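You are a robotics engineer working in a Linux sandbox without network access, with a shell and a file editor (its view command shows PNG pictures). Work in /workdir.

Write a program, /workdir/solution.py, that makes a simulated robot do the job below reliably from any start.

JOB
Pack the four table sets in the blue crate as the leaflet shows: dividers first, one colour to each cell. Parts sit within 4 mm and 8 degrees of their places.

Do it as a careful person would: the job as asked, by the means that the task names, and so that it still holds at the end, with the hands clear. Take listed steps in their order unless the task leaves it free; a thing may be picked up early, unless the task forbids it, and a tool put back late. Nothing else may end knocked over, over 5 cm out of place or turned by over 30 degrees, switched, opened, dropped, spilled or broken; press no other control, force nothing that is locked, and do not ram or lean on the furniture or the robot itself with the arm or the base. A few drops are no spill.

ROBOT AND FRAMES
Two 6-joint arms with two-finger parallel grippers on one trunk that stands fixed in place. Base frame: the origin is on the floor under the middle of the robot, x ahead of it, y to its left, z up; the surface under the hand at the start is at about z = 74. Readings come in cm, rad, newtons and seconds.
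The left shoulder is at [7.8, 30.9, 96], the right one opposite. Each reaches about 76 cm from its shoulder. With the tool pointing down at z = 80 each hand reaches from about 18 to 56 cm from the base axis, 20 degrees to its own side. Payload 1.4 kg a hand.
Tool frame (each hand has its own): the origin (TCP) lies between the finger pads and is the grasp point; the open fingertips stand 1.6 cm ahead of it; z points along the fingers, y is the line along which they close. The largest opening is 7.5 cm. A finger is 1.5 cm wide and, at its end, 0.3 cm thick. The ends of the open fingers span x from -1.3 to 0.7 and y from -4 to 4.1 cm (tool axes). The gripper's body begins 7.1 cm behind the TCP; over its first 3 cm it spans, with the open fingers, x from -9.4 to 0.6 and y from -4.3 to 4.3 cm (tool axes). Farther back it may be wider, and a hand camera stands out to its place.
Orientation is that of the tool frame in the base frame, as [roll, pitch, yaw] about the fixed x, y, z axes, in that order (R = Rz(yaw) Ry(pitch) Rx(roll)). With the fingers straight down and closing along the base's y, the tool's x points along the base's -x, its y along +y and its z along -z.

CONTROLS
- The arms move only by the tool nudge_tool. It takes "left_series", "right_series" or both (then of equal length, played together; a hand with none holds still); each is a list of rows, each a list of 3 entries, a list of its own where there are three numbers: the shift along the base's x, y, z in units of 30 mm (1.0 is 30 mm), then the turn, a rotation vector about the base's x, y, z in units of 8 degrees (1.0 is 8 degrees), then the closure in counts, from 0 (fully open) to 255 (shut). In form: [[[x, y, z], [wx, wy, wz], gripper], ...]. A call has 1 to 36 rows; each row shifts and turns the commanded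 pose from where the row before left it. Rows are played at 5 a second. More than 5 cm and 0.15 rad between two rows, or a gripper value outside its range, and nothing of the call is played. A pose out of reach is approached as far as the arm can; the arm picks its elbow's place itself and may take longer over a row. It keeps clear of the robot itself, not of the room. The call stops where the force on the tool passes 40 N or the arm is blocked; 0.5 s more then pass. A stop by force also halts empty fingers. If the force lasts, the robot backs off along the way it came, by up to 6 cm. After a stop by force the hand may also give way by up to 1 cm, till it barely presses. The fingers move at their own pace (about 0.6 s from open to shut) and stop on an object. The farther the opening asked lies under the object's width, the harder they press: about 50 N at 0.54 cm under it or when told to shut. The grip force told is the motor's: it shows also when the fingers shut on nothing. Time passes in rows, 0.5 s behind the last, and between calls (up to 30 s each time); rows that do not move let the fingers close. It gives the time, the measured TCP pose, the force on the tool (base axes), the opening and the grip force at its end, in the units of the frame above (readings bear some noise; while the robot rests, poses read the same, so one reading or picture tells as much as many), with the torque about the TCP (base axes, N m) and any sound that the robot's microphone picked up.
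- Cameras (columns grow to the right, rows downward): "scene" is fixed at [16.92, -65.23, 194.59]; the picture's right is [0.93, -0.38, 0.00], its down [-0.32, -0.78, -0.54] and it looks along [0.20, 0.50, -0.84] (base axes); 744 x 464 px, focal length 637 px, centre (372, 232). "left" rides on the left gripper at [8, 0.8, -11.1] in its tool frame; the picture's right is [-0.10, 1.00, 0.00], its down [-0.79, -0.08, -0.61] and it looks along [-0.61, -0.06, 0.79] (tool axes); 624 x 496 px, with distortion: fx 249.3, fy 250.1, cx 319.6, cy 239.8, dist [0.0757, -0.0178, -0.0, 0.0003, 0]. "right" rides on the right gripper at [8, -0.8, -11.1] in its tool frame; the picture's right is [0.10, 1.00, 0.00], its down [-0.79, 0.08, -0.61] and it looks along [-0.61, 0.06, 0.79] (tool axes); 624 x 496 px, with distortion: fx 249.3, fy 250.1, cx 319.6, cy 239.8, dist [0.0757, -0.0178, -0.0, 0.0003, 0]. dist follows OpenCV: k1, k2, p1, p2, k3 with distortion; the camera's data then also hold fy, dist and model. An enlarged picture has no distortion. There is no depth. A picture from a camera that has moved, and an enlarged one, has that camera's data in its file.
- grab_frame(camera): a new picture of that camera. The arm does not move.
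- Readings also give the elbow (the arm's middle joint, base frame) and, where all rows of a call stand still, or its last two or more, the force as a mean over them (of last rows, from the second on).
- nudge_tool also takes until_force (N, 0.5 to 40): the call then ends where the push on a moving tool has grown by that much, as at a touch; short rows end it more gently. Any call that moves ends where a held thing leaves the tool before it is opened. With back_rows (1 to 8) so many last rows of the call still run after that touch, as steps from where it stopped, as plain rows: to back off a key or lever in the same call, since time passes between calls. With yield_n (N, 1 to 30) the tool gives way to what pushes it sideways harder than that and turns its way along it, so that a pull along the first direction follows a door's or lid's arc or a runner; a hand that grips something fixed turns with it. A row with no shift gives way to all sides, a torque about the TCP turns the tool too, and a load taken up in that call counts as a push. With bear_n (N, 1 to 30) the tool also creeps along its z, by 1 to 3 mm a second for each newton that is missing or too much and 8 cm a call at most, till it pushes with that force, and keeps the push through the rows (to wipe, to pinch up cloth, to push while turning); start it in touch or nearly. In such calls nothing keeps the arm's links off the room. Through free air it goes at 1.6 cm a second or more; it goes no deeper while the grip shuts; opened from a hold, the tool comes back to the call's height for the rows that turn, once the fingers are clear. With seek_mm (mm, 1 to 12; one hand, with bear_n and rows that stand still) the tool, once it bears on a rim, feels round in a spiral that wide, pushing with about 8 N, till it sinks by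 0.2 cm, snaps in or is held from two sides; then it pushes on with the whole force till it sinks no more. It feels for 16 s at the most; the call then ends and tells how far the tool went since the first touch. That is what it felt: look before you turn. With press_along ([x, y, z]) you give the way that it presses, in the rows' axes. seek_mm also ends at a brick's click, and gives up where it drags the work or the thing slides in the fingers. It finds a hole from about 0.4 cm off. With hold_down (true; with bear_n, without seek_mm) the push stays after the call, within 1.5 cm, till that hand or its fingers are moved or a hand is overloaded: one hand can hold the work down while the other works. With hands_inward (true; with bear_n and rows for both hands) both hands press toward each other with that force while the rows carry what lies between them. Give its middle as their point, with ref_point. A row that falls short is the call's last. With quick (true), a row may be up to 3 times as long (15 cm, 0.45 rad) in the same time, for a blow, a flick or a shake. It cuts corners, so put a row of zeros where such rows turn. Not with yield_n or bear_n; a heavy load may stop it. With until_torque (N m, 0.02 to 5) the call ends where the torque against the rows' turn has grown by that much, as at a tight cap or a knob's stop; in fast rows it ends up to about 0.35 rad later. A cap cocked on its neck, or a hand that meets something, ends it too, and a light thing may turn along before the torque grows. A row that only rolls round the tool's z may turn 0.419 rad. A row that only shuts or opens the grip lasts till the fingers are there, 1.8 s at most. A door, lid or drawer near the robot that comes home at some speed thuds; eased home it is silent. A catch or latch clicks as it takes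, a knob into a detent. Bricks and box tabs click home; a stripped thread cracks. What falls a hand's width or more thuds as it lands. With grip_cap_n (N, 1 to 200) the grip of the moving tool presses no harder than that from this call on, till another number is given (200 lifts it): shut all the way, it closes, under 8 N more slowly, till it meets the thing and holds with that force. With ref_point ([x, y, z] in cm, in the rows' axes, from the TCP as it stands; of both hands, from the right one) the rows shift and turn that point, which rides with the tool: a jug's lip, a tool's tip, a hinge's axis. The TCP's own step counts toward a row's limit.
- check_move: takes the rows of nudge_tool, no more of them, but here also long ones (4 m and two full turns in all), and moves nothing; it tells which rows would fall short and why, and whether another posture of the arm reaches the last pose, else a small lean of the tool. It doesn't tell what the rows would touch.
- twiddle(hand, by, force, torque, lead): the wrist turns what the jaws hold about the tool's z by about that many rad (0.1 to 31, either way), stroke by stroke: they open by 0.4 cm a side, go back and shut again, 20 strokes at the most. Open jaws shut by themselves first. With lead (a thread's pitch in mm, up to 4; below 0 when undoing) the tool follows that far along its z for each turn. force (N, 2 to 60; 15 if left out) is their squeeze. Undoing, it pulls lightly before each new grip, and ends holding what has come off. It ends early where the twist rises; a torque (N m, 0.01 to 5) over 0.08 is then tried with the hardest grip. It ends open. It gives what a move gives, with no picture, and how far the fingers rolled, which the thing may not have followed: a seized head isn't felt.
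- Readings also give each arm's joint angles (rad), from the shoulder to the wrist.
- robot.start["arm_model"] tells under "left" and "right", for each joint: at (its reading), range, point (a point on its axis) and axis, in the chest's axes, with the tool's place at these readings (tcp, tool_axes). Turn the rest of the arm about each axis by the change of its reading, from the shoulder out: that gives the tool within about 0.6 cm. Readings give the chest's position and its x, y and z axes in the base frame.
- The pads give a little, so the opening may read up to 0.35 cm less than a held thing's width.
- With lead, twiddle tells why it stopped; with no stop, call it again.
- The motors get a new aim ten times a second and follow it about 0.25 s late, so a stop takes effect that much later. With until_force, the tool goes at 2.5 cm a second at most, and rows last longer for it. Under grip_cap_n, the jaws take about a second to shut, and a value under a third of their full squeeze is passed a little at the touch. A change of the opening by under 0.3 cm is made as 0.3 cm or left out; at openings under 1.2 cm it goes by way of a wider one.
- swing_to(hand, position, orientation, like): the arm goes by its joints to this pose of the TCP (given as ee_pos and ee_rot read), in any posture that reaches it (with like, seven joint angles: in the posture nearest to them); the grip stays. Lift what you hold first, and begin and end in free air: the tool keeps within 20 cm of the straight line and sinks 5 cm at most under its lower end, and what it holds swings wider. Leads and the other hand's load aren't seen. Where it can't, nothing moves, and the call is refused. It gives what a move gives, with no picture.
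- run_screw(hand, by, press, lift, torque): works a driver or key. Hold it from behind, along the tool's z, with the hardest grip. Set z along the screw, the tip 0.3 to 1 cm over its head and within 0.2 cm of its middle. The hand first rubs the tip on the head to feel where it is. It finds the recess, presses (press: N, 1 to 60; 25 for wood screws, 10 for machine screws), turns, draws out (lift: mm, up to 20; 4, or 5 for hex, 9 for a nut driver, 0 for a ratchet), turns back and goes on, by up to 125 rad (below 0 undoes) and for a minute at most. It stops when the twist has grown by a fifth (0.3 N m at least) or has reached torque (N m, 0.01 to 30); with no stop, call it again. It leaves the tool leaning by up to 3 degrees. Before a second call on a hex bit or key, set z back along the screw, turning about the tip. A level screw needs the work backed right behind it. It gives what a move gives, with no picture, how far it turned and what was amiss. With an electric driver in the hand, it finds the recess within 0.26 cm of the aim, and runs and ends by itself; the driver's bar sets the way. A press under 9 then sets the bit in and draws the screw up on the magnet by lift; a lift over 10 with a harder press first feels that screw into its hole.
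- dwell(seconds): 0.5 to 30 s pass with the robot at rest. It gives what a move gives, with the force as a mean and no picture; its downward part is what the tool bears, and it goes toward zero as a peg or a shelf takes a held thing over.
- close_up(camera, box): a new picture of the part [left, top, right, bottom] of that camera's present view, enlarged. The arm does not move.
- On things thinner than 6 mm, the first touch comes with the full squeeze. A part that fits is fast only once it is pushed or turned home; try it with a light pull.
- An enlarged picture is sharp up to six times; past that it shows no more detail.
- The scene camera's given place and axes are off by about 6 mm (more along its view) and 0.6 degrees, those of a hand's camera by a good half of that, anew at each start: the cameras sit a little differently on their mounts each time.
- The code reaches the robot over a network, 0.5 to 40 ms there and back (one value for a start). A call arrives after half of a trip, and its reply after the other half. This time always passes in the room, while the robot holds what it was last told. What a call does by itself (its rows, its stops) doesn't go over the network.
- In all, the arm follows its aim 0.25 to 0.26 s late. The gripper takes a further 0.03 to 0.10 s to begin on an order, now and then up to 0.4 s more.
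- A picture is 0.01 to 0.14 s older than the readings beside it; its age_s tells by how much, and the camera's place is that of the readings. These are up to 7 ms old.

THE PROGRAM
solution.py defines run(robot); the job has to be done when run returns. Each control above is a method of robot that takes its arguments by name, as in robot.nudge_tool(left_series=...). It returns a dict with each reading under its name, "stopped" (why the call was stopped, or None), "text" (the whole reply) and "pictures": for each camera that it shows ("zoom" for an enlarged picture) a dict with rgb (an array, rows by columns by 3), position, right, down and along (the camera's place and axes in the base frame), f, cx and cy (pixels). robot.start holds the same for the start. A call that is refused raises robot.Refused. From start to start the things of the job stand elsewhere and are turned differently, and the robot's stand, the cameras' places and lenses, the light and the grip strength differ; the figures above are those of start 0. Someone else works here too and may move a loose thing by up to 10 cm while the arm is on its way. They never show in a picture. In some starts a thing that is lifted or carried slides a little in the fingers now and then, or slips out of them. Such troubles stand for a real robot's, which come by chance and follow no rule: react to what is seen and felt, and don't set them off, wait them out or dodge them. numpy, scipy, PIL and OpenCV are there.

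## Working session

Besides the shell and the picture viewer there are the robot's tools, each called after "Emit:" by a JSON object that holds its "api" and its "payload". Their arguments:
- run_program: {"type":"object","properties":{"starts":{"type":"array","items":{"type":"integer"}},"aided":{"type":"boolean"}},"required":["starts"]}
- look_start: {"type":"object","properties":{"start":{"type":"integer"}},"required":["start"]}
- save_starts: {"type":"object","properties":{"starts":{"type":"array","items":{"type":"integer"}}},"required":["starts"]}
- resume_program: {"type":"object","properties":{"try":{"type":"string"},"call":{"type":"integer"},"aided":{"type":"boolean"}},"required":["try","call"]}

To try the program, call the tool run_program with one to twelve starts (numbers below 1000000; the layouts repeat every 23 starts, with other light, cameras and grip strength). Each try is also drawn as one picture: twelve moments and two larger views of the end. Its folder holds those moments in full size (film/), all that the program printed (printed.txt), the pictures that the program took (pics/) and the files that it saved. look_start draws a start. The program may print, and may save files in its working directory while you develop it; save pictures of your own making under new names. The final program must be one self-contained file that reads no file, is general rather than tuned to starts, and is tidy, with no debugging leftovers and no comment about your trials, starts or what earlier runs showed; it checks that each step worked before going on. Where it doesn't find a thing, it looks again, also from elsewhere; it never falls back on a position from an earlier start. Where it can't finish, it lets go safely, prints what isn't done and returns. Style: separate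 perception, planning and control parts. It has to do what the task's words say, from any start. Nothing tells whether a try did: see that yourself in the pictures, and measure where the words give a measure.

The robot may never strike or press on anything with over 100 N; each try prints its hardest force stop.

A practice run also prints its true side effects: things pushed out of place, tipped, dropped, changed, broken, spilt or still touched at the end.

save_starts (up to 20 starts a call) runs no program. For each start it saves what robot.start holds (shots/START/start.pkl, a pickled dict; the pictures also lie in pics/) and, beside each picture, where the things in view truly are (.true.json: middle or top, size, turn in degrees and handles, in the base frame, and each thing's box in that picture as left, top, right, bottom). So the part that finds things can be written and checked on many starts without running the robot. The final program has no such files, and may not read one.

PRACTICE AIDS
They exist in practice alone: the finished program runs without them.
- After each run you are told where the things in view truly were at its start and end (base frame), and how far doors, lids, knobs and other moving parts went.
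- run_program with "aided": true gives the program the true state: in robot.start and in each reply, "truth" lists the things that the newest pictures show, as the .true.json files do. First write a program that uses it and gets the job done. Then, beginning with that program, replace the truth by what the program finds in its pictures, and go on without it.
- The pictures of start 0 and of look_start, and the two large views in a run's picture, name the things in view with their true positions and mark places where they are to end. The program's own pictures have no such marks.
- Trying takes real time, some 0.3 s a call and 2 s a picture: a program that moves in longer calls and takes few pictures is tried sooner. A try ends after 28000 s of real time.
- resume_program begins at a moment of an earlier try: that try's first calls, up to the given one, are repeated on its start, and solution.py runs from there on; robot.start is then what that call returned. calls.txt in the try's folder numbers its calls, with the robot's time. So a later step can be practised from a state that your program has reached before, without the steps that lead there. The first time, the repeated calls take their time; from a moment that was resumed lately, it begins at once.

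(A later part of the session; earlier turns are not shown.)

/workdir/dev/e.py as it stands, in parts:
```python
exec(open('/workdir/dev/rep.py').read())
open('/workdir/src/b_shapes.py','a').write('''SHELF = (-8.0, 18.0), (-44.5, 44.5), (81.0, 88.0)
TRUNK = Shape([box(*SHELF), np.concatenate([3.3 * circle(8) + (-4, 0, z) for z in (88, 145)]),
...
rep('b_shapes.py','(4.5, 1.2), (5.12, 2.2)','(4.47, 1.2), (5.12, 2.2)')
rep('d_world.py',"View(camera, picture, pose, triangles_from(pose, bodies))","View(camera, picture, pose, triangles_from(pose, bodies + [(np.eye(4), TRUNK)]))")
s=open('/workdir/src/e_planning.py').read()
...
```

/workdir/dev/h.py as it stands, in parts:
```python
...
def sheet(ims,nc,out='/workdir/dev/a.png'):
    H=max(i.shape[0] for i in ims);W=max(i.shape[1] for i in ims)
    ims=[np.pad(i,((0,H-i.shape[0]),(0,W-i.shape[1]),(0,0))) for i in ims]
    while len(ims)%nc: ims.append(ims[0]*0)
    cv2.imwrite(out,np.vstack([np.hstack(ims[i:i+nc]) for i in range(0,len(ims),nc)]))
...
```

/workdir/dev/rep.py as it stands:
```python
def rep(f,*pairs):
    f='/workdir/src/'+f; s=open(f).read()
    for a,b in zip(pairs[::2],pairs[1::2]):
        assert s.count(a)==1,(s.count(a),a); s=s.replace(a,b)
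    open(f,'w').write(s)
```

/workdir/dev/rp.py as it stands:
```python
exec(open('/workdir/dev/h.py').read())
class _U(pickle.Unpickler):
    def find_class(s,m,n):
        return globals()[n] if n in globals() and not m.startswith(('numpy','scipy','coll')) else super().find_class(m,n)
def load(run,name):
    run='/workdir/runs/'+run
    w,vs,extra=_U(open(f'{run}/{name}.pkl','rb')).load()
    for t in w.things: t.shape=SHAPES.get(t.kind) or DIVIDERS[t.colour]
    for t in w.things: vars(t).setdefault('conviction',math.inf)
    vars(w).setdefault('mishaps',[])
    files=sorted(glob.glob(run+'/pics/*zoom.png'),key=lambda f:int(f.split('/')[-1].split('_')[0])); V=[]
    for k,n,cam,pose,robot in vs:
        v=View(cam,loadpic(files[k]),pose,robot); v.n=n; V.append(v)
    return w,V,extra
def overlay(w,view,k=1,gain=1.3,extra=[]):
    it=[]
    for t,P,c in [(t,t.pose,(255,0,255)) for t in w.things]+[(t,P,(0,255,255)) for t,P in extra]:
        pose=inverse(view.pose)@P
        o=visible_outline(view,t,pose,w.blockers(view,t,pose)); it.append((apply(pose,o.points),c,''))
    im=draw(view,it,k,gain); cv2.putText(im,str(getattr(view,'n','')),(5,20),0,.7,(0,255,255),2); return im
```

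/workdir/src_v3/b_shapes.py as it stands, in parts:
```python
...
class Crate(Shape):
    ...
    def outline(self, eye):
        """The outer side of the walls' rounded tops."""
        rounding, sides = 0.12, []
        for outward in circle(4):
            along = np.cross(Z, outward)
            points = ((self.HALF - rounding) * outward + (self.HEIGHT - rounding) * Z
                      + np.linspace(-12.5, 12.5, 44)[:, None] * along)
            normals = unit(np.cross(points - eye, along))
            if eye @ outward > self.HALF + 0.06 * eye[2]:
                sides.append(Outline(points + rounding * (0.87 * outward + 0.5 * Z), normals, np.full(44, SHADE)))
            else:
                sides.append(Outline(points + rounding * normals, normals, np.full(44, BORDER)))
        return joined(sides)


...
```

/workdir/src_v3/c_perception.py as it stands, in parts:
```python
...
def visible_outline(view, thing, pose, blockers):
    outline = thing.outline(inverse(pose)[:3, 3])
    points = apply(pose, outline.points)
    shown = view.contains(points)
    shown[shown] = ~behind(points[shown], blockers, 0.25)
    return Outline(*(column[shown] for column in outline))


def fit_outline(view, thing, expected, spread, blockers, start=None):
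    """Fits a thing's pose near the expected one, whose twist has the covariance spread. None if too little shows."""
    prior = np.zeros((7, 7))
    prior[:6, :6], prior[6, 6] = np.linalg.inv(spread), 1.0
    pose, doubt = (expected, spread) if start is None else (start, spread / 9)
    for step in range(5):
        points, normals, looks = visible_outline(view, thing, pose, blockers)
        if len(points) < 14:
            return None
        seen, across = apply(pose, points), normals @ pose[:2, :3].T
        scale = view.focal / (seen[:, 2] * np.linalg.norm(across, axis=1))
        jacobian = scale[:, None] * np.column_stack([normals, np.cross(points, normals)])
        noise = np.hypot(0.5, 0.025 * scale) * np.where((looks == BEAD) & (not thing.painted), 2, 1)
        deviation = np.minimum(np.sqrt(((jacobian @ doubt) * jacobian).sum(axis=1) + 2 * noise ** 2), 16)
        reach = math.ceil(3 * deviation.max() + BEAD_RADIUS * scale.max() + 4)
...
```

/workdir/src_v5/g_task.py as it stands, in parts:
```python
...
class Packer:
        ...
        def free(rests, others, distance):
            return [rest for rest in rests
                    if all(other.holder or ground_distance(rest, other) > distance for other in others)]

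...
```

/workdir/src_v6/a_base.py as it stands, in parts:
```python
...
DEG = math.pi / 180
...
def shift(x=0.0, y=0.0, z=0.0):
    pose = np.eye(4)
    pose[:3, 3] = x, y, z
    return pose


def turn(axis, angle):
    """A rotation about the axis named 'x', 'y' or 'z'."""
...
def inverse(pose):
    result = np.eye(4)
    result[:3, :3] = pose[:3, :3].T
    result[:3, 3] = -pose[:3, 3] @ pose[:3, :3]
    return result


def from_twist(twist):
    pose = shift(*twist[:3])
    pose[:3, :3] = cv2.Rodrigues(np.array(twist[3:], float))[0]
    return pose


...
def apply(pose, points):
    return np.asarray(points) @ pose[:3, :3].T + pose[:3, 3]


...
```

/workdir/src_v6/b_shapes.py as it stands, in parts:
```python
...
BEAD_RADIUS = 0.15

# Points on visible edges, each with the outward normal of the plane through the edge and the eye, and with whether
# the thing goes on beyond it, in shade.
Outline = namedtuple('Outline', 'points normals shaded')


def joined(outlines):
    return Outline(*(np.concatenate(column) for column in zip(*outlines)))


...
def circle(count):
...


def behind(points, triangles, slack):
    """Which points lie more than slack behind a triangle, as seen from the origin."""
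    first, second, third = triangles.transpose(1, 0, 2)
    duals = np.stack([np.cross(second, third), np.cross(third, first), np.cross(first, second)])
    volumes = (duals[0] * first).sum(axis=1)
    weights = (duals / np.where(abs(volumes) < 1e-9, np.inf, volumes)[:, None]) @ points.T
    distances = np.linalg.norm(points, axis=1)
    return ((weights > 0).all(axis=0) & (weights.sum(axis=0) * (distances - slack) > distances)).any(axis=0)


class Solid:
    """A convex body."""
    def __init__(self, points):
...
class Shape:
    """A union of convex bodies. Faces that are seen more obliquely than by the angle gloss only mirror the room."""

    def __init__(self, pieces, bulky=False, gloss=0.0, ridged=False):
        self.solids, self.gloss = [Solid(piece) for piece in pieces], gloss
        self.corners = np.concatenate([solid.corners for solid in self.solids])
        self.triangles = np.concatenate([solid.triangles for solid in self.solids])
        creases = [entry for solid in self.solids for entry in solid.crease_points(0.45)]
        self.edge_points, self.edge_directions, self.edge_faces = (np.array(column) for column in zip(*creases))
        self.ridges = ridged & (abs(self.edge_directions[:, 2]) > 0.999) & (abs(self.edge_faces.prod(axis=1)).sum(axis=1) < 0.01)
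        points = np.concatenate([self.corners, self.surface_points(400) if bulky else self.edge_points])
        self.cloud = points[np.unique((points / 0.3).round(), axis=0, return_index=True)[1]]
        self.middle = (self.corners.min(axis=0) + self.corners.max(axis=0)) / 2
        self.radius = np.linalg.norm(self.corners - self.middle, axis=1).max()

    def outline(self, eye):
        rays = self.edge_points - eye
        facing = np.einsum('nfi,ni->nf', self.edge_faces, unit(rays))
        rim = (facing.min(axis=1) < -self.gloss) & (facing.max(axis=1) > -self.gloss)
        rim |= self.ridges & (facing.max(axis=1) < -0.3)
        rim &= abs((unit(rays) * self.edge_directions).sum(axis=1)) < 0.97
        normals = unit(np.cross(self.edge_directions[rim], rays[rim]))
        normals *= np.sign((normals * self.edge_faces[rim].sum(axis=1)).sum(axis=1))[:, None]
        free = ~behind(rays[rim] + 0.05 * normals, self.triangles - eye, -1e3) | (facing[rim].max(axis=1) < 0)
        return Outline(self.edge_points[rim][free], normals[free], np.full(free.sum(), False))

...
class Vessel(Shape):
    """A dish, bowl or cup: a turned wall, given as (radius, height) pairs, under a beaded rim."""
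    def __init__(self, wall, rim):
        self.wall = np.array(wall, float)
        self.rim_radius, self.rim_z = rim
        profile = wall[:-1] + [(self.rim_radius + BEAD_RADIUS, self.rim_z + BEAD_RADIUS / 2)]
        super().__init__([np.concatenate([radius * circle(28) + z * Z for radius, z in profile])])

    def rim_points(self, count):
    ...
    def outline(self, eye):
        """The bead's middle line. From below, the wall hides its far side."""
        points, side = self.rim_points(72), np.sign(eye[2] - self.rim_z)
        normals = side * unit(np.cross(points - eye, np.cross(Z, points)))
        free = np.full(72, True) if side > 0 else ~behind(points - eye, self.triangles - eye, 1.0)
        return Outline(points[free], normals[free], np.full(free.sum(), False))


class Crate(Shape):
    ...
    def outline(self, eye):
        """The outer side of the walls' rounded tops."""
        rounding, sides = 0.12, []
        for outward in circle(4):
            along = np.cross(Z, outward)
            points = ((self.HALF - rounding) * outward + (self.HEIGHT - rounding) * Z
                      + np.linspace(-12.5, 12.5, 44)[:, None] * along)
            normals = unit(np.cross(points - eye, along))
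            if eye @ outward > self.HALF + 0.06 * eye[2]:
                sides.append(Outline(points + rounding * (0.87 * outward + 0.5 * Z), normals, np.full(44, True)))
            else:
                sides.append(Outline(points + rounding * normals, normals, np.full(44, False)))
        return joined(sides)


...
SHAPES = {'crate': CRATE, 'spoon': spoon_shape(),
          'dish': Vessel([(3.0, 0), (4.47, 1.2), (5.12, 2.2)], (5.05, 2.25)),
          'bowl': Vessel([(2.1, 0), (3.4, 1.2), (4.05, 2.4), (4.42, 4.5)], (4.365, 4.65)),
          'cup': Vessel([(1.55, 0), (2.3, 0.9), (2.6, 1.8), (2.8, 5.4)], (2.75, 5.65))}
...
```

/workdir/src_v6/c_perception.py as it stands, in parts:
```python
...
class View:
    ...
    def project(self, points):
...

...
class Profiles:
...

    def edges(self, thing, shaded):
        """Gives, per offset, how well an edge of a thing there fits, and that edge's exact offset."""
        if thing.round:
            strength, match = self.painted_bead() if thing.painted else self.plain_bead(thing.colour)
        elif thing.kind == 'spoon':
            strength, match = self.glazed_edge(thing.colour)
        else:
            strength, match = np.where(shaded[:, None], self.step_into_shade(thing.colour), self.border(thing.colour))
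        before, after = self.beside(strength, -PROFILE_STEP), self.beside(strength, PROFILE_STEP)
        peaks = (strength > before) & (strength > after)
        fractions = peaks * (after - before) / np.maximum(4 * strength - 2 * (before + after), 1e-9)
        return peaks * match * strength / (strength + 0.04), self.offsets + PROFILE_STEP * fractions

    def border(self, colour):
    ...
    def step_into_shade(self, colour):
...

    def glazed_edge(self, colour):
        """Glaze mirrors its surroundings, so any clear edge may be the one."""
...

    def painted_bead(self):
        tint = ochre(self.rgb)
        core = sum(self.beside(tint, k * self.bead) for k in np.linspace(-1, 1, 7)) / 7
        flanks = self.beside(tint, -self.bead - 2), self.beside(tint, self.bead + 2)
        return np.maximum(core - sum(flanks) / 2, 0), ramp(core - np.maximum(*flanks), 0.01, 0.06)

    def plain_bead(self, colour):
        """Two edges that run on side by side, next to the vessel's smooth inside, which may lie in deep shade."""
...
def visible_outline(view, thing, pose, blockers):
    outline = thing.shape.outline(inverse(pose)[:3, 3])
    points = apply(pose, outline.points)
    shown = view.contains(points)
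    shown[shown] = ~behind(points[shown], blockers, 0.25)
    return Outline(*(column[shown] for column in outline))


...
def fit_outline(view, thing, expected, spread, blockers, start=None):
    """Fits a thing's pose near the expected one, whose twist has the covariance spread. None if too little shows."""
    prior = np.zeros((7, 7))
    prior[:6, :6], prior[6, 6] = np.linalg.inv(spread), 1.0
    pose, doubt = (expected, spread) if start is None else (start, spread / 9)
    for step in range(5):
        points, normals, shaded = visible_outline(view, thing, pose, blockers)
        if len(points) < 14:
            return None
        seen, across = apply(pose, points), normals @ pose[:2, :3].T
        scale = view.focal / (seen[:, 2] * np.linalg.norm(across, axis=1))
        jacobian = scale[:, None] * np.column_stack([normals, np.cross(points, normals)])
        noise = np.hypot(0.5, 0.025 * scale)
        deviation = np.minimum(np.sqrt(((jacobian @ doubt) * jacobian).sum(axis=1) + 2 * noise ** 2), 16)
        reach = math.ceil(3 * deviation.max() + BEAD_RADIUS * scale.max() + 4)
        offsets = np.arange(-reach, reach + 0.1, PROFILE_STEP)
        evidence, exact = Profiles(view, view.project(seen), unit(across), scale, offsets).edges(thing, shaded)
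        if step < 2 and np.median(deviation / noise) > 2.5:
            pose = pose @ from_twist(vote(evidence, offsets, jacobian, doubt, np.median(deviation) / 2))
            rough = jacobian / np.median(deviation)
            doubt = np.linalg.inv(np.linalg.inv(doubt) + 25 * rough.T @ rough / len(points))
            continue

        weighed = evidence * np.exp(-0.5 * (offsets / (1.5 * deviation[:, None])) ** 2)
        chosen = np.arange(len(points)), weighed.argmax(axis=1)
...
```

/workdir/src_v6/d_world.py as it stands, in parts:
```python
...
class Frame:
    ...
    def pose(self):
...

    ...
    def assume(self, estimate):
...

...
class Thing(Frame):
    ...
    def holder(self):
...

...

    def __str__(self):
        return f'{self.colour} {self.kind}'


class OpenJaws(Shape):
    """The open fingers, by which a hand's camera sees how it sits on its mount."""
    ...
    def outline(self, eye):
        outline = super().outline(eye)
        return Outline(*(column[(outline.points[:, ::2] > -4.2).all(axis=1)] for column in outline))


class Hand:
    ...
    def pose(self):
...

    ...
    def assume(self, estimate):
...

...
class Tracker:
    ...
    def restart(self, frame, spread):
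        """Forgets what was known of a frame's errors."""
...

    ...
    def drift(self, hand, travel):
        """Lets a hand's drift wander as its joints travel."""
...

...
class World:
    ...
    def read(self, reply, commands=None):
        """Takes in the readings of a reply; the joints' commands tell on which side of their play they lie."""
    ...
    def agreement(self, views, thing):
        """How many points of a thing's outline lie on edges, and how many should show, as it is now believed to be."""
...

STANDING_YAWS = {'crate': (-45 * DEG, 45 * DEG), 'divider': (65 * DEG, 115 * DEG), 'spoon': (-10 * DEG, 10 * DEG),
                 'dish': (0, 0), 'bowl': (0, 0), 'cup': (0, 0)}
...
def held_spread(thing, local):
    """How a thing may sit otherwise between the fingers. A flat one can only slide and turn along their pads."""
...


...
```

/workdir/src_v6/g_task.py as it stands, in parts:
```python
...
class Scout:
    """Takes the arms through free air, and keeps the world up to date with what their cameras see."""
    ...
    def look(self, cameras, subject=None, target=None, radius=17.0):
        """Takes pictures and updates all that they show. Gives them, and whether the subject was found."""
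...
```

```bash
cd /workdir && grep -n "spoon" src/b_shapes.py | head; cat > /tmp/e2.py <<'EOF'
exec(open('/workdir/dev/rep.py').read())
rep('b_shapes.py',
'''# Points on visible edges, each with the outward normal of the plane through the edge and the eye, and with whether
# the thing goes on beyond it, in shade.
Outline = namedtuple('Outline', 'points normals shaded')


def joined(outlines):
    return Outline(*(np.concatenate(column) for column in zip(*outlines)))
''',
'''# How an edge looks: the border of a colour, a step into shade, the rim of a glazed face, or a bead.
BORDER, SHADE, GLAZE, BEAD = range(4)
# Points on visible edges, each with the outward normal of the plane through the edge and the eye, and with its look.
Outline = namedtuple('Outline', 'points normals looks')


def joined(outlines):
    return Outline(*(np.concatenate(column) for column in zip(*outlines)))


def part_of(outline, kept):
    return Outline(*(column[kept] for column in outline))
''',
'''    def __init__(self, pieces, bulky=False, gloss=0.0, ridged=False):
        self.solids, self.gloss = [Solid(piece) for piece in pieces], gloss''',
'''    def __init__(self, pieces, look=BORDER, bulky=False, gloss=0.0, ridged=False):
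        self.solids, self.look, self.gloss = [Solid(piece) for piece in pieces], look, gloss''',
'''        return Outline(self.edge_points[rim][free], normals[free], np.full(free.sum(), False))''',
'''        return Outline(self.edge_points[rim][free], normals[free], np.full(free.sum(), self.look))''',
'''        super().__init__([np.concatenate([radius * circle(28) + z * Z for radius, z in profile])])
''','''        super().__init__([turned(profile)])
        self.body = Shape([turned(wall)], GLAZE)
''',
'''def behind(points, triangles, slack):''','''def turned(profile):
    return np.concatenate([radius * circle(28) + z * Z for radius, z in profile])


def behind(points, triangles, slack):''',
'''        return Outline(points[free], normals[free], np.full(free.sum(), False))
''','''        return Outline(points[free], normals[free], np.full(free.sum(), BEAD))

    def flanks(self, eye):
        """The wall's silhouette, short of the bead."""
        outline = self.body.outline(eye)
        return part_of(outline, outline.points[:, 2] < self.rim_z - 0.8)
''',
'np.full(44, True)','np.full(44, SHADE)','np.full(44, False)','np.full(44, BORDER)')
rep('c_perception.py',
'''    def edges(self, thing, shaded):''','''    def edges(self, thing, looks):''',
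'''        if thing.round:
            strength, match = self.painted_bead() if thing.painted else self.plain_bead(thing.colour)
        elif thing.kind == 'spoon':
            strength, match = self.glazed_edge(thing.colour)
        else:
            strength, match = np.where(shaded[:, None], self.step_into_shade(thing.colour), self.border(thing.colour))
''','''        tests = {BORDER: self.border, SHADE: self.step_into_shade, GLAZE: self.glazed_edge,
                 BEAD: self.painted_bead if thing.painted else self.plain_bead}
        strength, match = sum((looks == look)[:, None] * np.array(tests[look](thing.colour)) for look in set(looks))
''',
'''    def painted_bead(self):''','''    def painted_bead(self, _colour):''',
'''    outline = thing.shape.outline(inverse(pose)[:3, 3])
    points = apply(pose, outline.points)''','''    outline = thing.outline(inverse(pose)[:3, 3])
    points = apply(pose, outline.points)''',
'''    return Outline(*(column[shown] for column in outline))''','''    return part_of(outline, shown)''',
'points, normals, shaded = visible','points, normals, looks = visible','edges(thing, shaded)','edges(thing, looks)')
rep('d_world.py',
'''        return Outline(*(column[(outline.points[:, ::2] > -4.2).all(axis=1)] for column in outline))''',
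'''        return part_of(outline, (outline.points[:, ::2] > -4.2).all(axis=1))''',
'''    def __str__(self):''','''    def outline(self, eye):
        """A vessel that stands is told by its rim. In the fingers, its flanks show how it tilts."""
        outline = self.shape.outline(eye)
        return joined([outline, self.shape.flanks(eye)]) if self.kind in FLANKED and self.holder else outline

    def __str__(self):''',
'''STANDING_YAWS = {''','''FLANKED = ('cup', 'bowl')
STANDING_YAWS = {''')
EOF
python3 /tmp/e2.py
```

```text
154:def spoon_shape():
155:    """A spoon that stands on its handle, with its hollow toward -x."""
165:SHAPES = {'crate': CRATE, 'spoon': spoon_shape(),
181:BRIMS = {'spoon': loop(np.vstack([SPOON_SIDE, SPOON_SIDE[::-1] * (1, -1, 1)]), 36),
```

```bash
cd /workdir && sed -n 154,163p src/b_shapes.py; cat > dev/t27.py <<'EOF'
# replay the two looks at a held vessel: python3 t27.py kind runs... ; variants in env V (python statements separated by |)
exec(open('/workdir/dev/rp.py').read())
import re
class _R:
    def picture(s,cam,*a): return next(v for v in s.V if v.camera==cam)
def fix(w):
    for j in w.jaws.values(): j.shape=OpenJaws()
def cases(run,kind):
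    cur=None
    for l in open('/workdir/runs/'+run+'/log.txt'):
        if ' PUT ' in l: cur=[] if kind[:3] in l else None
        elif cur is not None and ' look ' in l:
            cur.append(int(l.split()[0]))
            if len(cur)==2: yield cur; cur=None
CR={}
def err(w,t,T,run):
    for x in T:
        if x['name']=='blue crate': CR[run]=shift(*x['centre'][:2],74)@turn('z',(x['yaw']+90)*DEG)
    if run not in CR: return np.nan
    est=apply(inverse(w.crate.pose)@t.pose,t.shape.middle)
    c=[apply(inverse(CR[run]),x['centre'])-est for x in T if x['name'].startswith(t.colour) and x['name'].endswith(t.kind)]
    c=[e for e in c if np.linalg.norm(e)<3]
    return 10*np.linalg.norm(c[0][:2]) if c else np.nan
SLIDE=None; SHOW=0; SKIP1=0
for var in os.environ.get('V','pass').split('|'):
    exec(var); E=[]; Q=[]; ims=[]; rng=np.random.default_rng(0)
    for run in sys.argv[2:]:
        for n1,n2 in cases(run,sys.argv[1]):
            w,V,(_,T1)=load(run,'w%03d'%n1); w2,V2,(_,T2)=load(run,'w%03d'%n2)
            t=next(t for t in w.things if t.holder); e=[err(w,t,T1,run)]
            if np.isnan(e[0]): continue
            if SLIDE: t.local=from_twist(rng.normal(0,1,6)*SLIDE)@t.local; e=[err(w,t,T1,run)]
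            r=_R(); s=Scout(w,r); r.V=V; _,ok=s.look([v.camera for v in V],t); e.append(err(w,t,T1,run)); m,c=w.agreement(V,t); Q.append((m/max(c,1),bool(ok)))
            if SHOW: u=V[0].project(apply(inverse(V[0].pose),t.middle)).astype(int)*2; ims.append(overlay(w,V[0],2)[max(0,u[1]-170):u[1]+170,max(0,u[0]-150):u[0]+150])
            for name,h in w.hands.items():
                g=w2.hands[name]; w.tracker.drift(h,np.linalg.norm(g.reading-h.reading)); h.reading,h.play,h.gap=g.reading,g.play,g.gap; h.assume(h.errors)
            r.V=V2; s.look([v.camera for v in V2],t); e.append(err(w,t,T2,run)); E.append(e)
    E=np.array(E); print(var[:80],'| n',len(E),'rms',np.sqrt(np.nanmean(E**2,0)),'max',np.nanmax(E,0),'q,ok',np.mean(Q,0)); print('   ',*('%.0f'%x for x in E[:,2]),flush=True)
    if SHOW: sheet(ims[:18],6)
EOF
python3 - <<'EOF'
exec(open('/workdir/dev/rep.py').read())
import re
s=open('/workdir/src/b_shapes.py').read()
print(re.findall(r'.*Shape\(.*',s))
EOF
```

```text
            normals = unit(np.cross(points - eye, along))
            if eye @ outward > self.HALF + 0.06 * eye[2]:
                sides.append(Outline(points + rounding * (0.87 * outward + 0.5 * Z), normals, np.full(44, SHADE)))
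            else:
                sides.append(Outline(points + rounding * normals, normals, np.full(44, BORDER)))
        return joined(sides)


def divider_shape(bridge):
    """A strip along x; bridge is the range of heights that its notch leaves standing."""
['        self.body = Shape([turned(wall)], GLAZE)', '    return Shape([box((-12.7, -0.21), sides, (0, 4.2)), box((0.21, 12.7), sides, (0, 4.2)),', '    return Shape([box((-0.2, 0.2), (-0.55, 0.55), (0, 7.0)), neck, head], ridged=True)', '    return Shape([np.concatenate(pair) for pair in zip(slices, slices[1:])])', 'PALM = Shape([box((-9.6, 0.8), (-4.5, 4.5), (-8.8, -6.1)), box((-7.4, -1.4), (-3, 3), (-19.5, -8.8))], bulky=True)', 'HAND_CAMERA = {hand: Shape([box((7.2, 10.6), (0.9 * side - 1.4, 0.9 * side + 1.4), (-13.9, -10.5)),', 'ARM_LINKS = [Shape([np.concatenate(parts)], bulky=True) for parts in (', 'TRUNK = Shape([box(*SHELF), np.concatenate([3.3 * circle(8) + (-4, 0, z) for z in (88, 145)]),']
```

```bash
cd /workdir && python3 - <<'EOF'
exec(open('/workdir/dev/rep.py').read())
rep('b_shapes.py','neck, head], ridged=True)','neck, head], GLAZE, ridged=True)')
EOF
R="021_start54 022_start56 022_start66 022_start73 022_start83 023_start47 023_start62 023_start96 024_start106 024_start123"; (V="FLANKED=()|FLANKED=('cup',);SHOW=1" python3 dev/t27.py cup $R > /tmp/o1 2>&1 &  V="FLANKED=()|FLANKED=('bowl',)" python3 dev/t27.py bowl $R > /tmp/o2 2>&1; wait); cat /tmp/o1 /tmp/o2
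```

```text
FLANKED=() | n 40 rms [1.33 3.26 1.81] max [ 3.07 11.45  6.78] q,ok [0.68 0.7 ]
    1 1 1 2 1 2 1 2 1 2 2 0 3 1 1 1 1 1 7 1 2 0 2 1 2 0 0 2 1 2 1 2 1 0 3 0 0 1 1 0
FLANKED=('cup',);SHOW=1 | n 40 rms [1.33 2.9  1.27] max [ 3.07 13.06  2.82] q,ok [0.69 0.93]
    2 1 1 2 2 2 2 1 1 2 1 0 3 1 1 1 1 1 1 1 1 0 1 2 1 1 1 1 2 2 2 2 1 1 1 0 0 1 1 0
FLANKED=() | n 176 rms [2.78 2.29 2.  ] max [18.06 21.25 21.6 ] q,ok [0.88 0.93]
    1 0 1 0 1 1 1 0 1 1 1 1 2 1 3 1 1 0 0 1 1 1 1 1 0 0 1 0 2 1 2 2 1 1 1 1 1 0 1 1 1 0 1 1 2 1 3 1 1 2 0 22 1 1 0 1 0 0 1 1 1 1 1 1 1 0 0 0 3 1 1 0 1 1 1 1 1 1 1 0 1 0 0 1 0 1 1 7 2 2 1 1 1 2 2 1 1 1 1 1 1 0 2 1 1 1 0 1 0 0 1 1 1 1 1 1 2 0 3 2 1 0 1 1 1 1 1 1 0 0 1 1 1 1 1 1 2 1 1 1 1 2 1 1 2 0 0 0 1 1 1 1 0 0 1 0 0 0 1 1 1 1 1 1 2 1 1 1 1 1 1 0 0 0 1 1
FLANKED=('bowl',) | n 176 rms [2.78 1.81 1.22] max [18.06  5.79  6.4 ] q,ok [0.87 0.94]
    1 0 0 0 1 1 1 1 1 1 1 1 2 2 3 1 1 0 0 0 1 1 1 1 0 1 1 0 2 1 2 2 1 1 1 2 1 0 1 1 1 0 1 2 2 1 3 1 3 2 0 1 1 1 0 1 0 0 1 1 1 1 1 1 1 0 0 0 4 1 1 0 1 2 1 1 1 1 1 0 1 1 0 1 0 1 1 6 1 1 1 1 1 2 2 1 1 1 1 1 1 1 3 1 1 1 0 1 0 0 1 1 1 1 1 0 1 0 0 2 1 1 1 1 1 1 1 1 0 0 1 1 1 1 1 1 2 1 1 1 1 2 2 1 2 0 0 1 1 2 1 0 1 0 1 0 0 0 1 2 1 1 1 1 1 1 1 1 1 1 1 0 0 0 1 1
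```

View /workdir/dev/a.png

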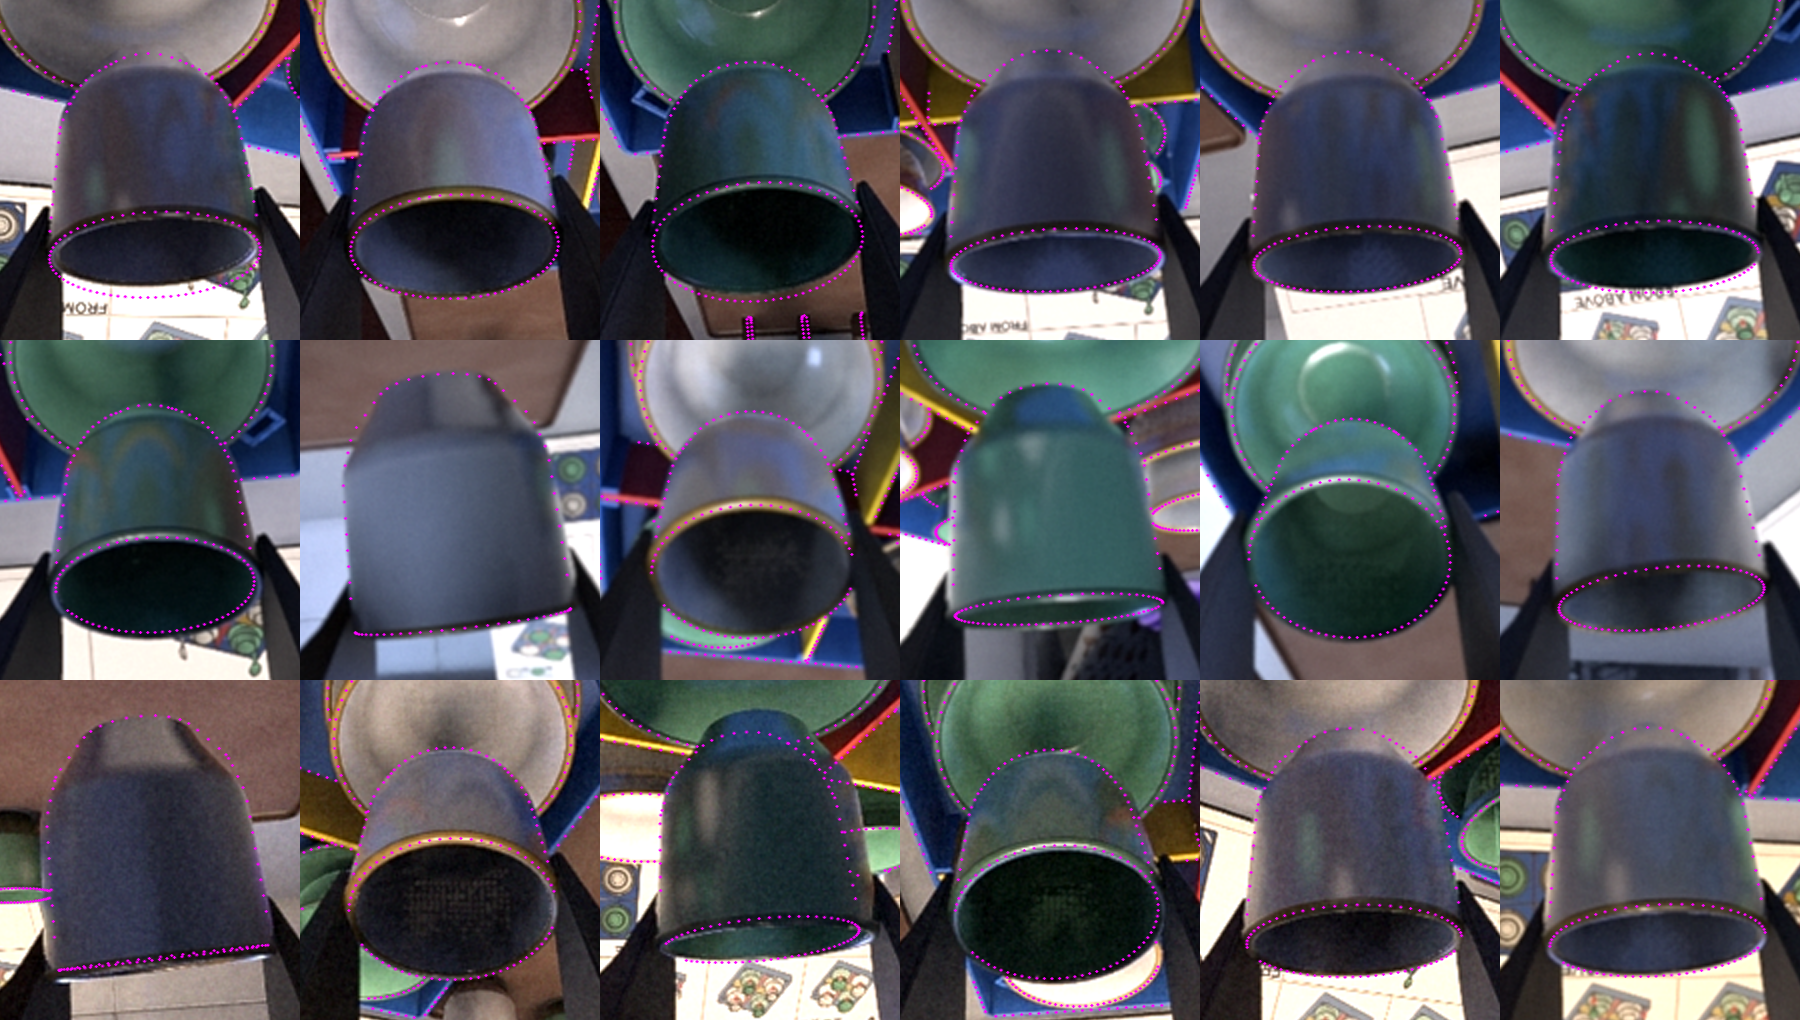

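```bash
cd /workdir && cat > /tmp/e3.py <<'EOF'
exec(open('/workdir/dev/rep.py').read())
rep('b_shapes.py',
'''        self.body = Shape([turned(wall)], GLAZE)
''','''        self.silhouette = Shape([turned(wall), turned(rim + BEAD_RADIUS * circle(8)[:, :2])], GLAZE).outline
''',
'''
    def flanks(self, eye):
        """The wall's silhouette, short of the bead."""
        outline = self.body.outline(eye)
        return part_of(outline, outline.points[:, 2] < self.rim_z - 0.8)
''','')
rep('d_world.py',
'''        return joined([outline, self.shape.flanks(eye)]) if self.kind in FLANKED and self.holder else outline
''','''        if self.kind in FLANKED and self.holder:
            return joined([self.shape.silhouette(eye)] + [outline] * int(np.linalg.norm(eye) > NEAR)) if np.linalg.norm(eye) < FAR else outline
        return outline
''',"FLANKED = ('cup', 'bowl')","FLANKED = ('cup', 'bowl'); NEAR = 24; FAR = 999")
rep('../dev/t27.py',"cur=[] if kind[:3] in l else None","cur=[] if kind[:3] in l.split()[3] else None",
"            if SLIDE:","            if TIGHT: w.tracker.restart(t,held_spread(t,t.local)*TIGHT**2)\n            if SLIDE:","SLIDE=None;","TIGHT=0; SLIDE=None;")
EOF
python3 /tmp/e3.py
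R="021_start54 022_start56 022_start66 022_start73 022_start83 023_start47 023_start62 023_start96 024_start106 024_start123"; (V="SHOW=1|SHOW=0;FAR=24|TIGHT=.25|SLIDE=(.4,0,.4,0,.08,0)|TIGHT=0" python3 dev/t27.py cup $R > /tmp/o1 2>&1 &  V="FLANKED=()|FLANKED=('bowl',)|FAR=24|NEAR=0" python3 dev/t27.py bowl $R > /tmp/o2 2>&1; wait); cat /tmp/o1 /tmp/o2
```

```text
SHOW=1 | n 40 rms [1.33 2.92 1.23] max [3.07 5.06 4.84] q,ok [0.81 1.  ]
    5 1 0 1 0 0 0 1 1 1 0 1 0 1 0 1 1 1 1 2 0 1 1 1 1 2 1 0 1 3 1 1 1 1 0 0 0 1 1 1
SHOW=0;FAR=24 | n 40 rms [1.33 3.4  1.64] max [3.07 9.41 4.86] q,ok [0.8 1. ]
    0 1 0 2 1 0 2 5 1 1 1 0 0 1 0 1 1 2 3 1 0 1 4 1 3 1 2 3 1 1 2 1 1 1 1 0 0 1 0 1
TIGHT=.25 | n 40 rms [1.33 3.01 2.79] max [ 3.07 14.03 15.56] q,ok [0.79 1.  ]
    1 1 0 1 1 0 1 5 0 1 1 1 16 2 0 0 1 1 1 1 1 0 1 1 1 0 1 3 1 1 3 1 1 1 1 0 0 1 0 1
SLIDE=(.4,0,.4,0,.08,0) | n 40 rms [4.77 3.12 2.1 ] max [10.07  7.24  5.38] q,ok [0.78 1.  ]
    4 2 0 1 0 0 2 4 1 3 1 1 4 2 1 0 0 3 5 1 1 1 4 1 3 0 1 1 1 3 3 1 1 2 1 1 0 1 1 0
TIGHT=0 | n 40 rms [4.77 3.64 1.62] max [10.07 11.78  4.81] q,ok [0.8 1. ]
    1 1 1 2 0 0 1 5 1 0 0 1 5 1 0 1 0 2 3 1 1 1 1 1 3 0 2 3 1 2 1 0 1 1 1 0 0 1 1 1
FLANKED=() | n 39 rms [2.85 1.65 0.79] max [5.25 4.97 1.87] q,ok [0.95 1.  ]
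    1 1 1 1 0 1 1 0 1 1 2 0 1 1 1 0 0 0 0 0 1 0 1 1 1 1 1 0 1 1 1 1 1 1 0 0 1 1 1
FLANKED=('bowl',) | n 39 rms [2.85 4.08 1.13] max [5.25 8.15 3.96] q,ok [0.9 1. ]
    1 1 1 1 1 1 1 0 1 2 1 0 2 2 4 0 0 1 1 0 1 0 1 1 1 0 1 1 1 0 1 1 1 1 1 1 1 1 1
FAR=24 | n 39 rms [2.85 4.6  1.14] max [ 5.25 10.25  3.02] q,ok [0.9 1. ]
    1 1 1 1 1 1 1 0 1 2 1 0 2 2 1 0 1 1 1 0 1 1 1 1 1 3 1 0 1 1 1 1 1 0 1 3 0 1 1
NEAR=0 | n 39 rms [2.85 2.22 0.9 ] max [5.25 4.43 1.63] q,ok [0.9 1. ]
    1 1 2 1 0 1 1 0 1 2 2 1 1 1 1 1 0 1 1 0 1 0 1 1 1 1 1 1 1 1 1 1 1 0 1 1 1 1 1
```

View /workdir/dev/a.png

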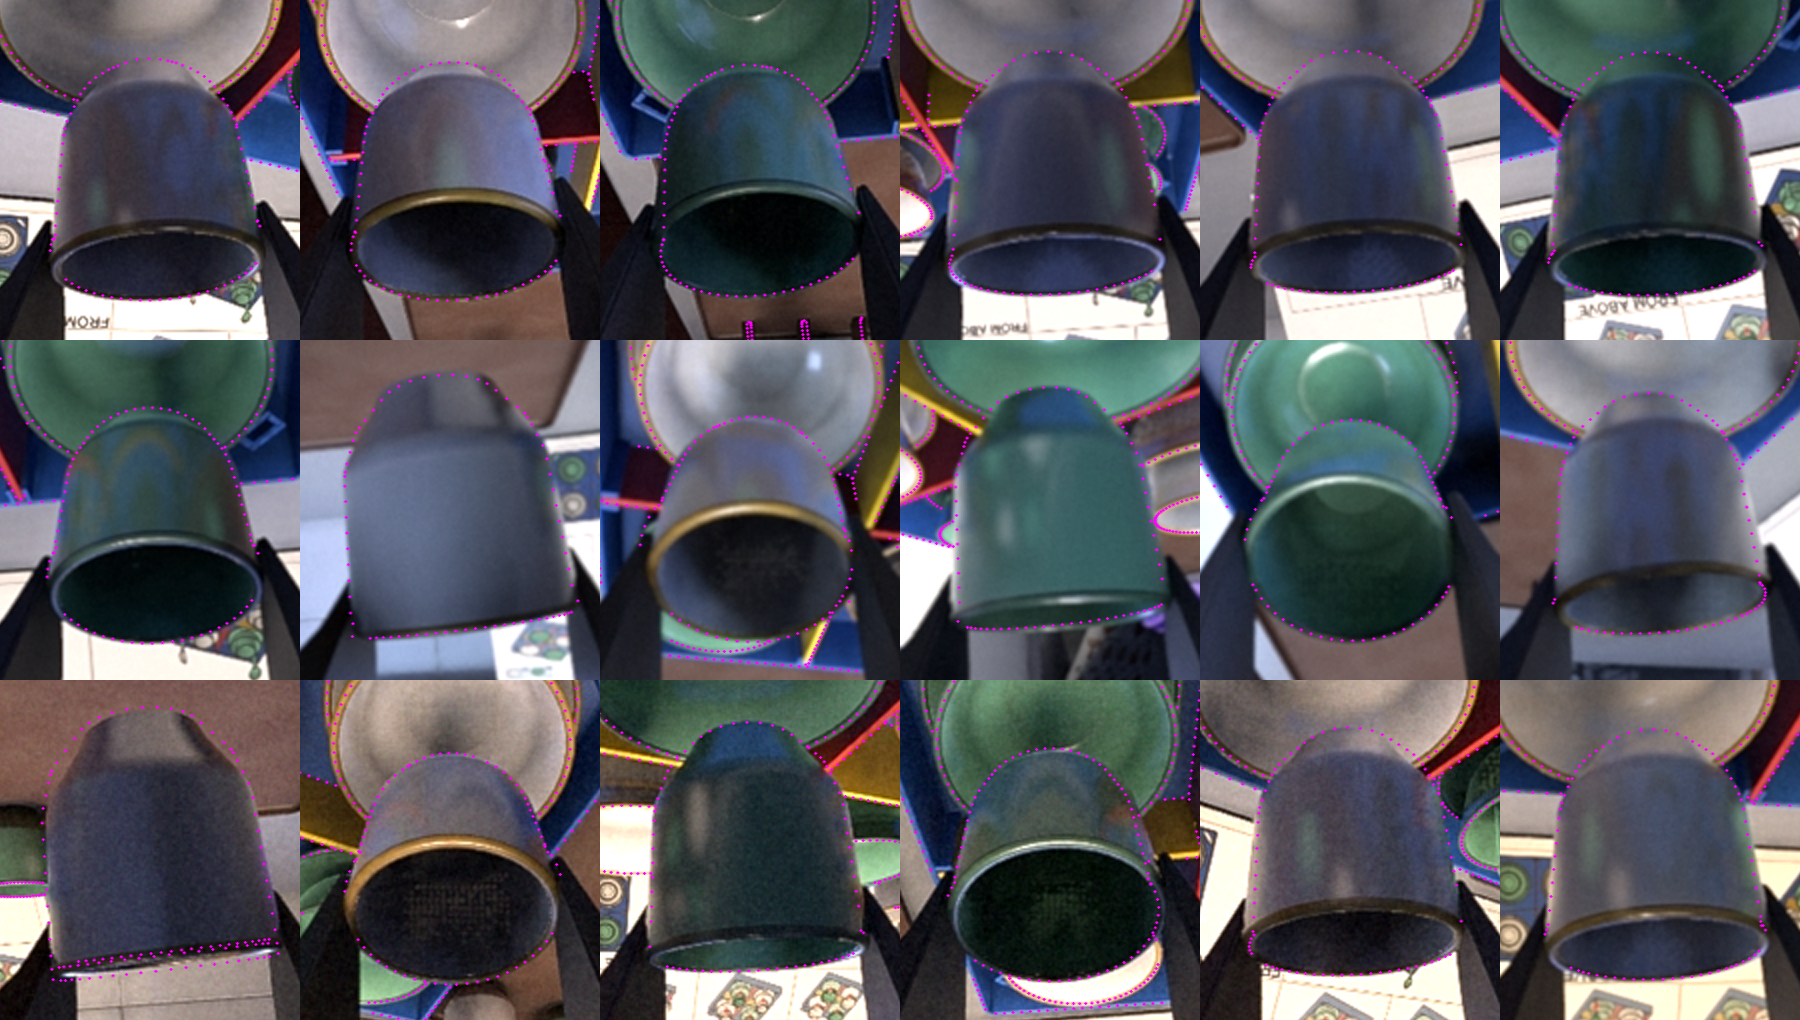

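```bash
cd /workdir && cat >> dev/rp.py <<'EOF'
def CUP(wall,rim=(2.75,5.65)): SHAPES['cup']=Vessel(wall,rim)
EOF
R="021_start54 022_start56 022_start66 022_start73 022_start83 023_start47 023_start62 023_start96 024_start106 024_start123"; (V="CUP([(1.55,0),(2.55,1.8),(2.75,5.5)])|CUP([(1.55,0),(2.6,1.8),(2.8,5.5)])|CUP([(1.55,0),(2.5,1.8),(2.8,5.5)])|CUP([(1.55,0),(2.5,1.8),(2.7,5.5)])" python3 dev/t27.py cup $R > /tmp/o1 2>&1 &  V="CUP([(1.55,0),(2.15,.9),(2.55,1.8),(2.75,5.5)])|CUP([(1.55,0),(2.15,.9),(2.6,2.0),(2.75,5.5)])|CUP([(1.65,0),(2.55,1.8),(2.8,5.5)])|CUP([(1.65,0),(2.55,1.6),(2.75,5.5)])" python3 dev/t27.py cup $R > /tmp/o2 2>&1; wait); cat /tmp/o1 /tmp/o2 | grep CUP
```

```text
CUP([(1.55,0),(2.55,1.8),(2.75,5.5)]) | n 40 rms [1.33 2.25 1.61] max [3.07 5.01 4.41] q,ok [0.85 1.  ]
CUP([(1.55,0),(2.6,1.8),(2.8,5.5)]) | n 40 rms [1.33 2.88 1.53] max [3.07 8.24 5.43] q,ok [0.88 1.  ]
CUP([(1.55,0),(2.5,1.8),(2.8,5.5)]) | n 40 rms [1.33 2.32 1.55] max [3.07 5.85 5.87] q,ok [0.84 1.  ]
CUP([(1.55,0),(2.5,1.8),(2.7,5.5)]) | n 40 rms [1.33 2.06 1.58] max [3.07 5.85 4.43] q,ok [0.8 1. ]
CUP([(1.55,0),(2.15,.9),(2.55,1.8),(2.75,5.5)]) | n 40 rms [1.33 2.35 1.35] max [3.07 4.55 2.92] q,ok [0.83 1.  ]
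CUP([(1.55,0),(2.15,.9),(2.6,2.0),(2.75,5.5)]) | n 40 rms [1.33 2.57 1.51] max [3.07 4.83 4.28] q,ok [0.85 1.  ]
CUP([(1.65,0),(2.55,1.8),(2.8,5.5)]) | n 40 rms [1.33 2.92 1.66] max [3.07 6.56 7.22] q,ok [0.83 1.  ]
CUP([(1.65,0),(2.55,1.6),(2.75,5.5)]) | n 40 rms [1.33 3.76 1.51] max [3.07 9.57 3.27] q,ok [0.83 1.  ]
```

```bash
cd /workdir && python3 - <<'EOF'
exec(open('/workdir/dev/rep.py').read())
rep('../dev/t27.py',"    return 10*np.linalg.norm(c[0][:2])","    if c: B.append(10*(w.crate.pose[:3,:3]@c[0])@w.cameras[t.holder.name].pose[:3,:3])\n    else: B.append([np.nan]*3)\n    return 10*np.linalg.norm(c[0][:2])",
"            t=next(t for t in w.things if t.holder);","            B=[]; t=next(t for t in w.things if t.holder);","E.append(e)\n","E.append(e); BB.append(B[-3:])\n","exec(var); E=[];","exec(var); BB=[]; E=[];",
"print('   ',*('%.0f'%x for x in E[:,2]),flush=True)","print('   ',''.join('%.0f'%min(9,x) for x in E[:,2]),'bias',*np.nanmean(BB,0).round(1),'sd',*np.nanstd(BB,0).round(1),flush=True)")
EOF
R="021_start54 022_start56 022_start66 022_start73 022_start83 023_start47 023_start62 023_start96 024_start106 024_start123"; (V="CUP([(1.55,0),(2.6,1.8),(2.8,5.5)])|TIGHT=.3|TIGHT=.15" python3 dev/t27.py cup $R > /tmp/o1 2>&1 &  V="CUP([(1.53,0),(2.56,1.8),(2.76,5.5)])|TIGHT=.3|NEAR=0" python3 dev/t27.py cup $R > /tmp/o2 2>&1; wait); cat /tmp/o1 /tmp/o2
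```

```text
CUP([(1.55,0),(2.6,1.8),(2.8,5.5)]) | n 40 rms [1.33 2.92 1.46] max [ 3.07 10.52  5.95] q,ok [0.88 1.  ]
    2001211012010100102201111111162112111101 bias [-0.3  0.1 -0.3] [ 0.1  0.6 -2.5] [ 0.   0.2 -0.6] sd [0.8 0.8 0.9] [0.5 1.2 2.1] [0.5 0.7 1.3]
TIGHT=.3 | n 40 rms [1.33 1.81 1.08] max [3.07 4.08 2.8 ] q,ok [0.87 1.  ]
    1101111111112100111211111011123112010011 bias [-0.3  0.1 -0.3] [-0.   0.3 -1.6] [-0.1  0.1 -0.5] sd [0.8 0.8 0.9] [0.5 0.6 1.1] [0.5 0.5 0.8]
TIGHT=.15 | n 40 rms [1.33 1.47 1.03] max [3.07 4.2  2.58] q,ok [0.87 1.  ]
    1111111201121100110111111110123112110101 bias [-0.3  0.1 -0.3] [-0.   0.2 -1.1] [-0.1  0.1 -0.4] sd [0.8 0.8 0.9] [0.6 0.5 1. ] [0.5 0.5 0.8]
CUP([(1.53,0),(2.56,1.8),(2.76,5.5)]) | n 40 rms [1.33 2.08 1.4 ] max [3.07 4.02 3.26] q,ok [0.85 1.  ]
    3111101011021110113310321111121101211101 bias [-0.3  0.1 -0.3] [-0.   0.5 -1.7] [ 0.   0.3 -0.1] sd [0.8 0.8 0.9] [0.6 0.8 1.4] [0.6 0.6 1.4]
TIGHT=.3 | n 40 rms [1.33 1.62 1.19] max [3.07 3.73 3.36] q,ok [0.85 1.  ]
    1110111101112110101210021110233101111111 bias [-0.3  0.1 -0.3] [ 0.   0.4 -1.2] [-0.   0.2 -0.3] sd [0.8 0.8 0.9] [0.5 0.5 1.1] [0.5 0.6 1. ]
NEAR=0 | n 40 rms [1.33 1.21 1.02] max [3.07 3.43 2.13] q,ok [0.75 1.  ]
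    1111101111212100001110011111221110110111 bias [-0.3  0.1 -0.3] [ 0.  -0.  -0.5] [-0.1 -0.1  0.1] sd [0.8 0.8 0.9] [0.6 0.5 1. ] [0.7 0.5 0.8]
```

```bash
cd /workdir && R="021_start54 022_start56 022_start66 022_start73 022_start83 023_start47 023_start62 023_start96 024_start106 024_start123"; (V="CUP([(1.54,0),(2.58,1.8),(2.78,5.5)]);TIGHT=.3;NEAR=0|SLIDE=(.5,0,.5,0,.08,0)|SLIDE=(.25,0,.25,0,.04,0)" python3 dev/t27.py cup $R > /tmp/o1 2>&1 &  V="CUP([(1.54,0),(2.58,1.8),(2.78,5.5)]);TIGHT=.5;NEAR=0|SLIDE=(.5,0,.5,0,.08,0)|SLIDE=(.25,0,.25,0,.04,0)" python3 dev/t27.py cup $R > /tmp/o2 2>&1; wait); cat /tmp/o1 /tmp/o2
```

```text
CUP([(1.54,0),(2.58,1.8),(2.78,5.5)]);TIGHT=.3;NEAR=0 | n 40 rms [1.33 1.23 0.98] max [3.07 3.53 2.31] q,ok [0.75 1.  ]
    1111111111112101001110011111121110110111 bias [-0.3  0.1 -0.3] [ 0.  -0.  -0.6] [-0.  -0.1 -0.1] sd [0.8 0.8 0.9] [0.5 0.5 1. ] [0.6 0.5 0.8]
SLIDE=(.5,0,.5,0,.08,0) | n 40 rms [5.58 1.87 1.16] max [11.27  3.81  2.34] q,ok [0.75 1.  ]
    1112112111212110011110011011122100121121 bias [-0.4 -0.6 -0.8] [ 0.1 -0.1 -0.5] [-0.1 -0.2  0. ] sd [1.  5.8 4.9] [0.6 0.7 2. ] [0.6 0.5 1. ]
SLIDE=(.25,0,.25,0,.04,0) | n 40 rms [3.05 1.47 1.06] max [7.01 3.94 2.24] q,ok [0.75 1.  ]
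    1112111111112100101110011011121110110101 bias [-0.3 -0.2 -0.6] [ 0.  -0.1 -0.6] [-0.1 -0.1  0. ] sd [0.8 3.  2.6] [0.5 0.6 1.4] [0.6 0.5 0.9]
CUP([(1.54,0),(2.58,1.8),(2.78,5.5)]);TIGHT=.5;NEAR=0 | n 40 rms [1.33 1.35 1.05] max [3.07 3.73 2.39] q,ok [0.75 1.  ]
    1111101111212100001120011111121110110101 bias [-0.3  0.1 -0.3] [ 0.  -0.  -0.7] [-0.1 -0.1 -0. ] sd [0.8 0.8 0.9] [0.6 0.5 1.1] [0.7 0.5 0.8]
SLIDE=(.5,0,.5,0,.08,0) | n 40 rms [5.58 1.93 1.06] max [11.27  4.76  2.14] q,ok [0.75 1.  ]
    1112011111112100001110011011121110111111 bias [-0.4 -0.6 -0.8] [ 0.1 -0.1 -0.7] [-0.  -0.2 -0.1] sd [1.  5.8 4.9] [0.5 0.7 2. ] [0.6 0.5 0.8]
SLIDE=(.25,0,.25,0,.04,0) | n 40 rms [3.05 1.58 0.97] max [7.01 3.96 2.1 ] q,ok [0.75 1.  ]
    1110101111212100001110011111121110111101 bias [-0.3 -0.2 -0.6] [ 0.  -0.1 -0.6] [ 0.  -0.2 -0.1] sd [0.8 3.  2.6] [0.5 0.7 1.7] [0.6 0.5 0.8]
```

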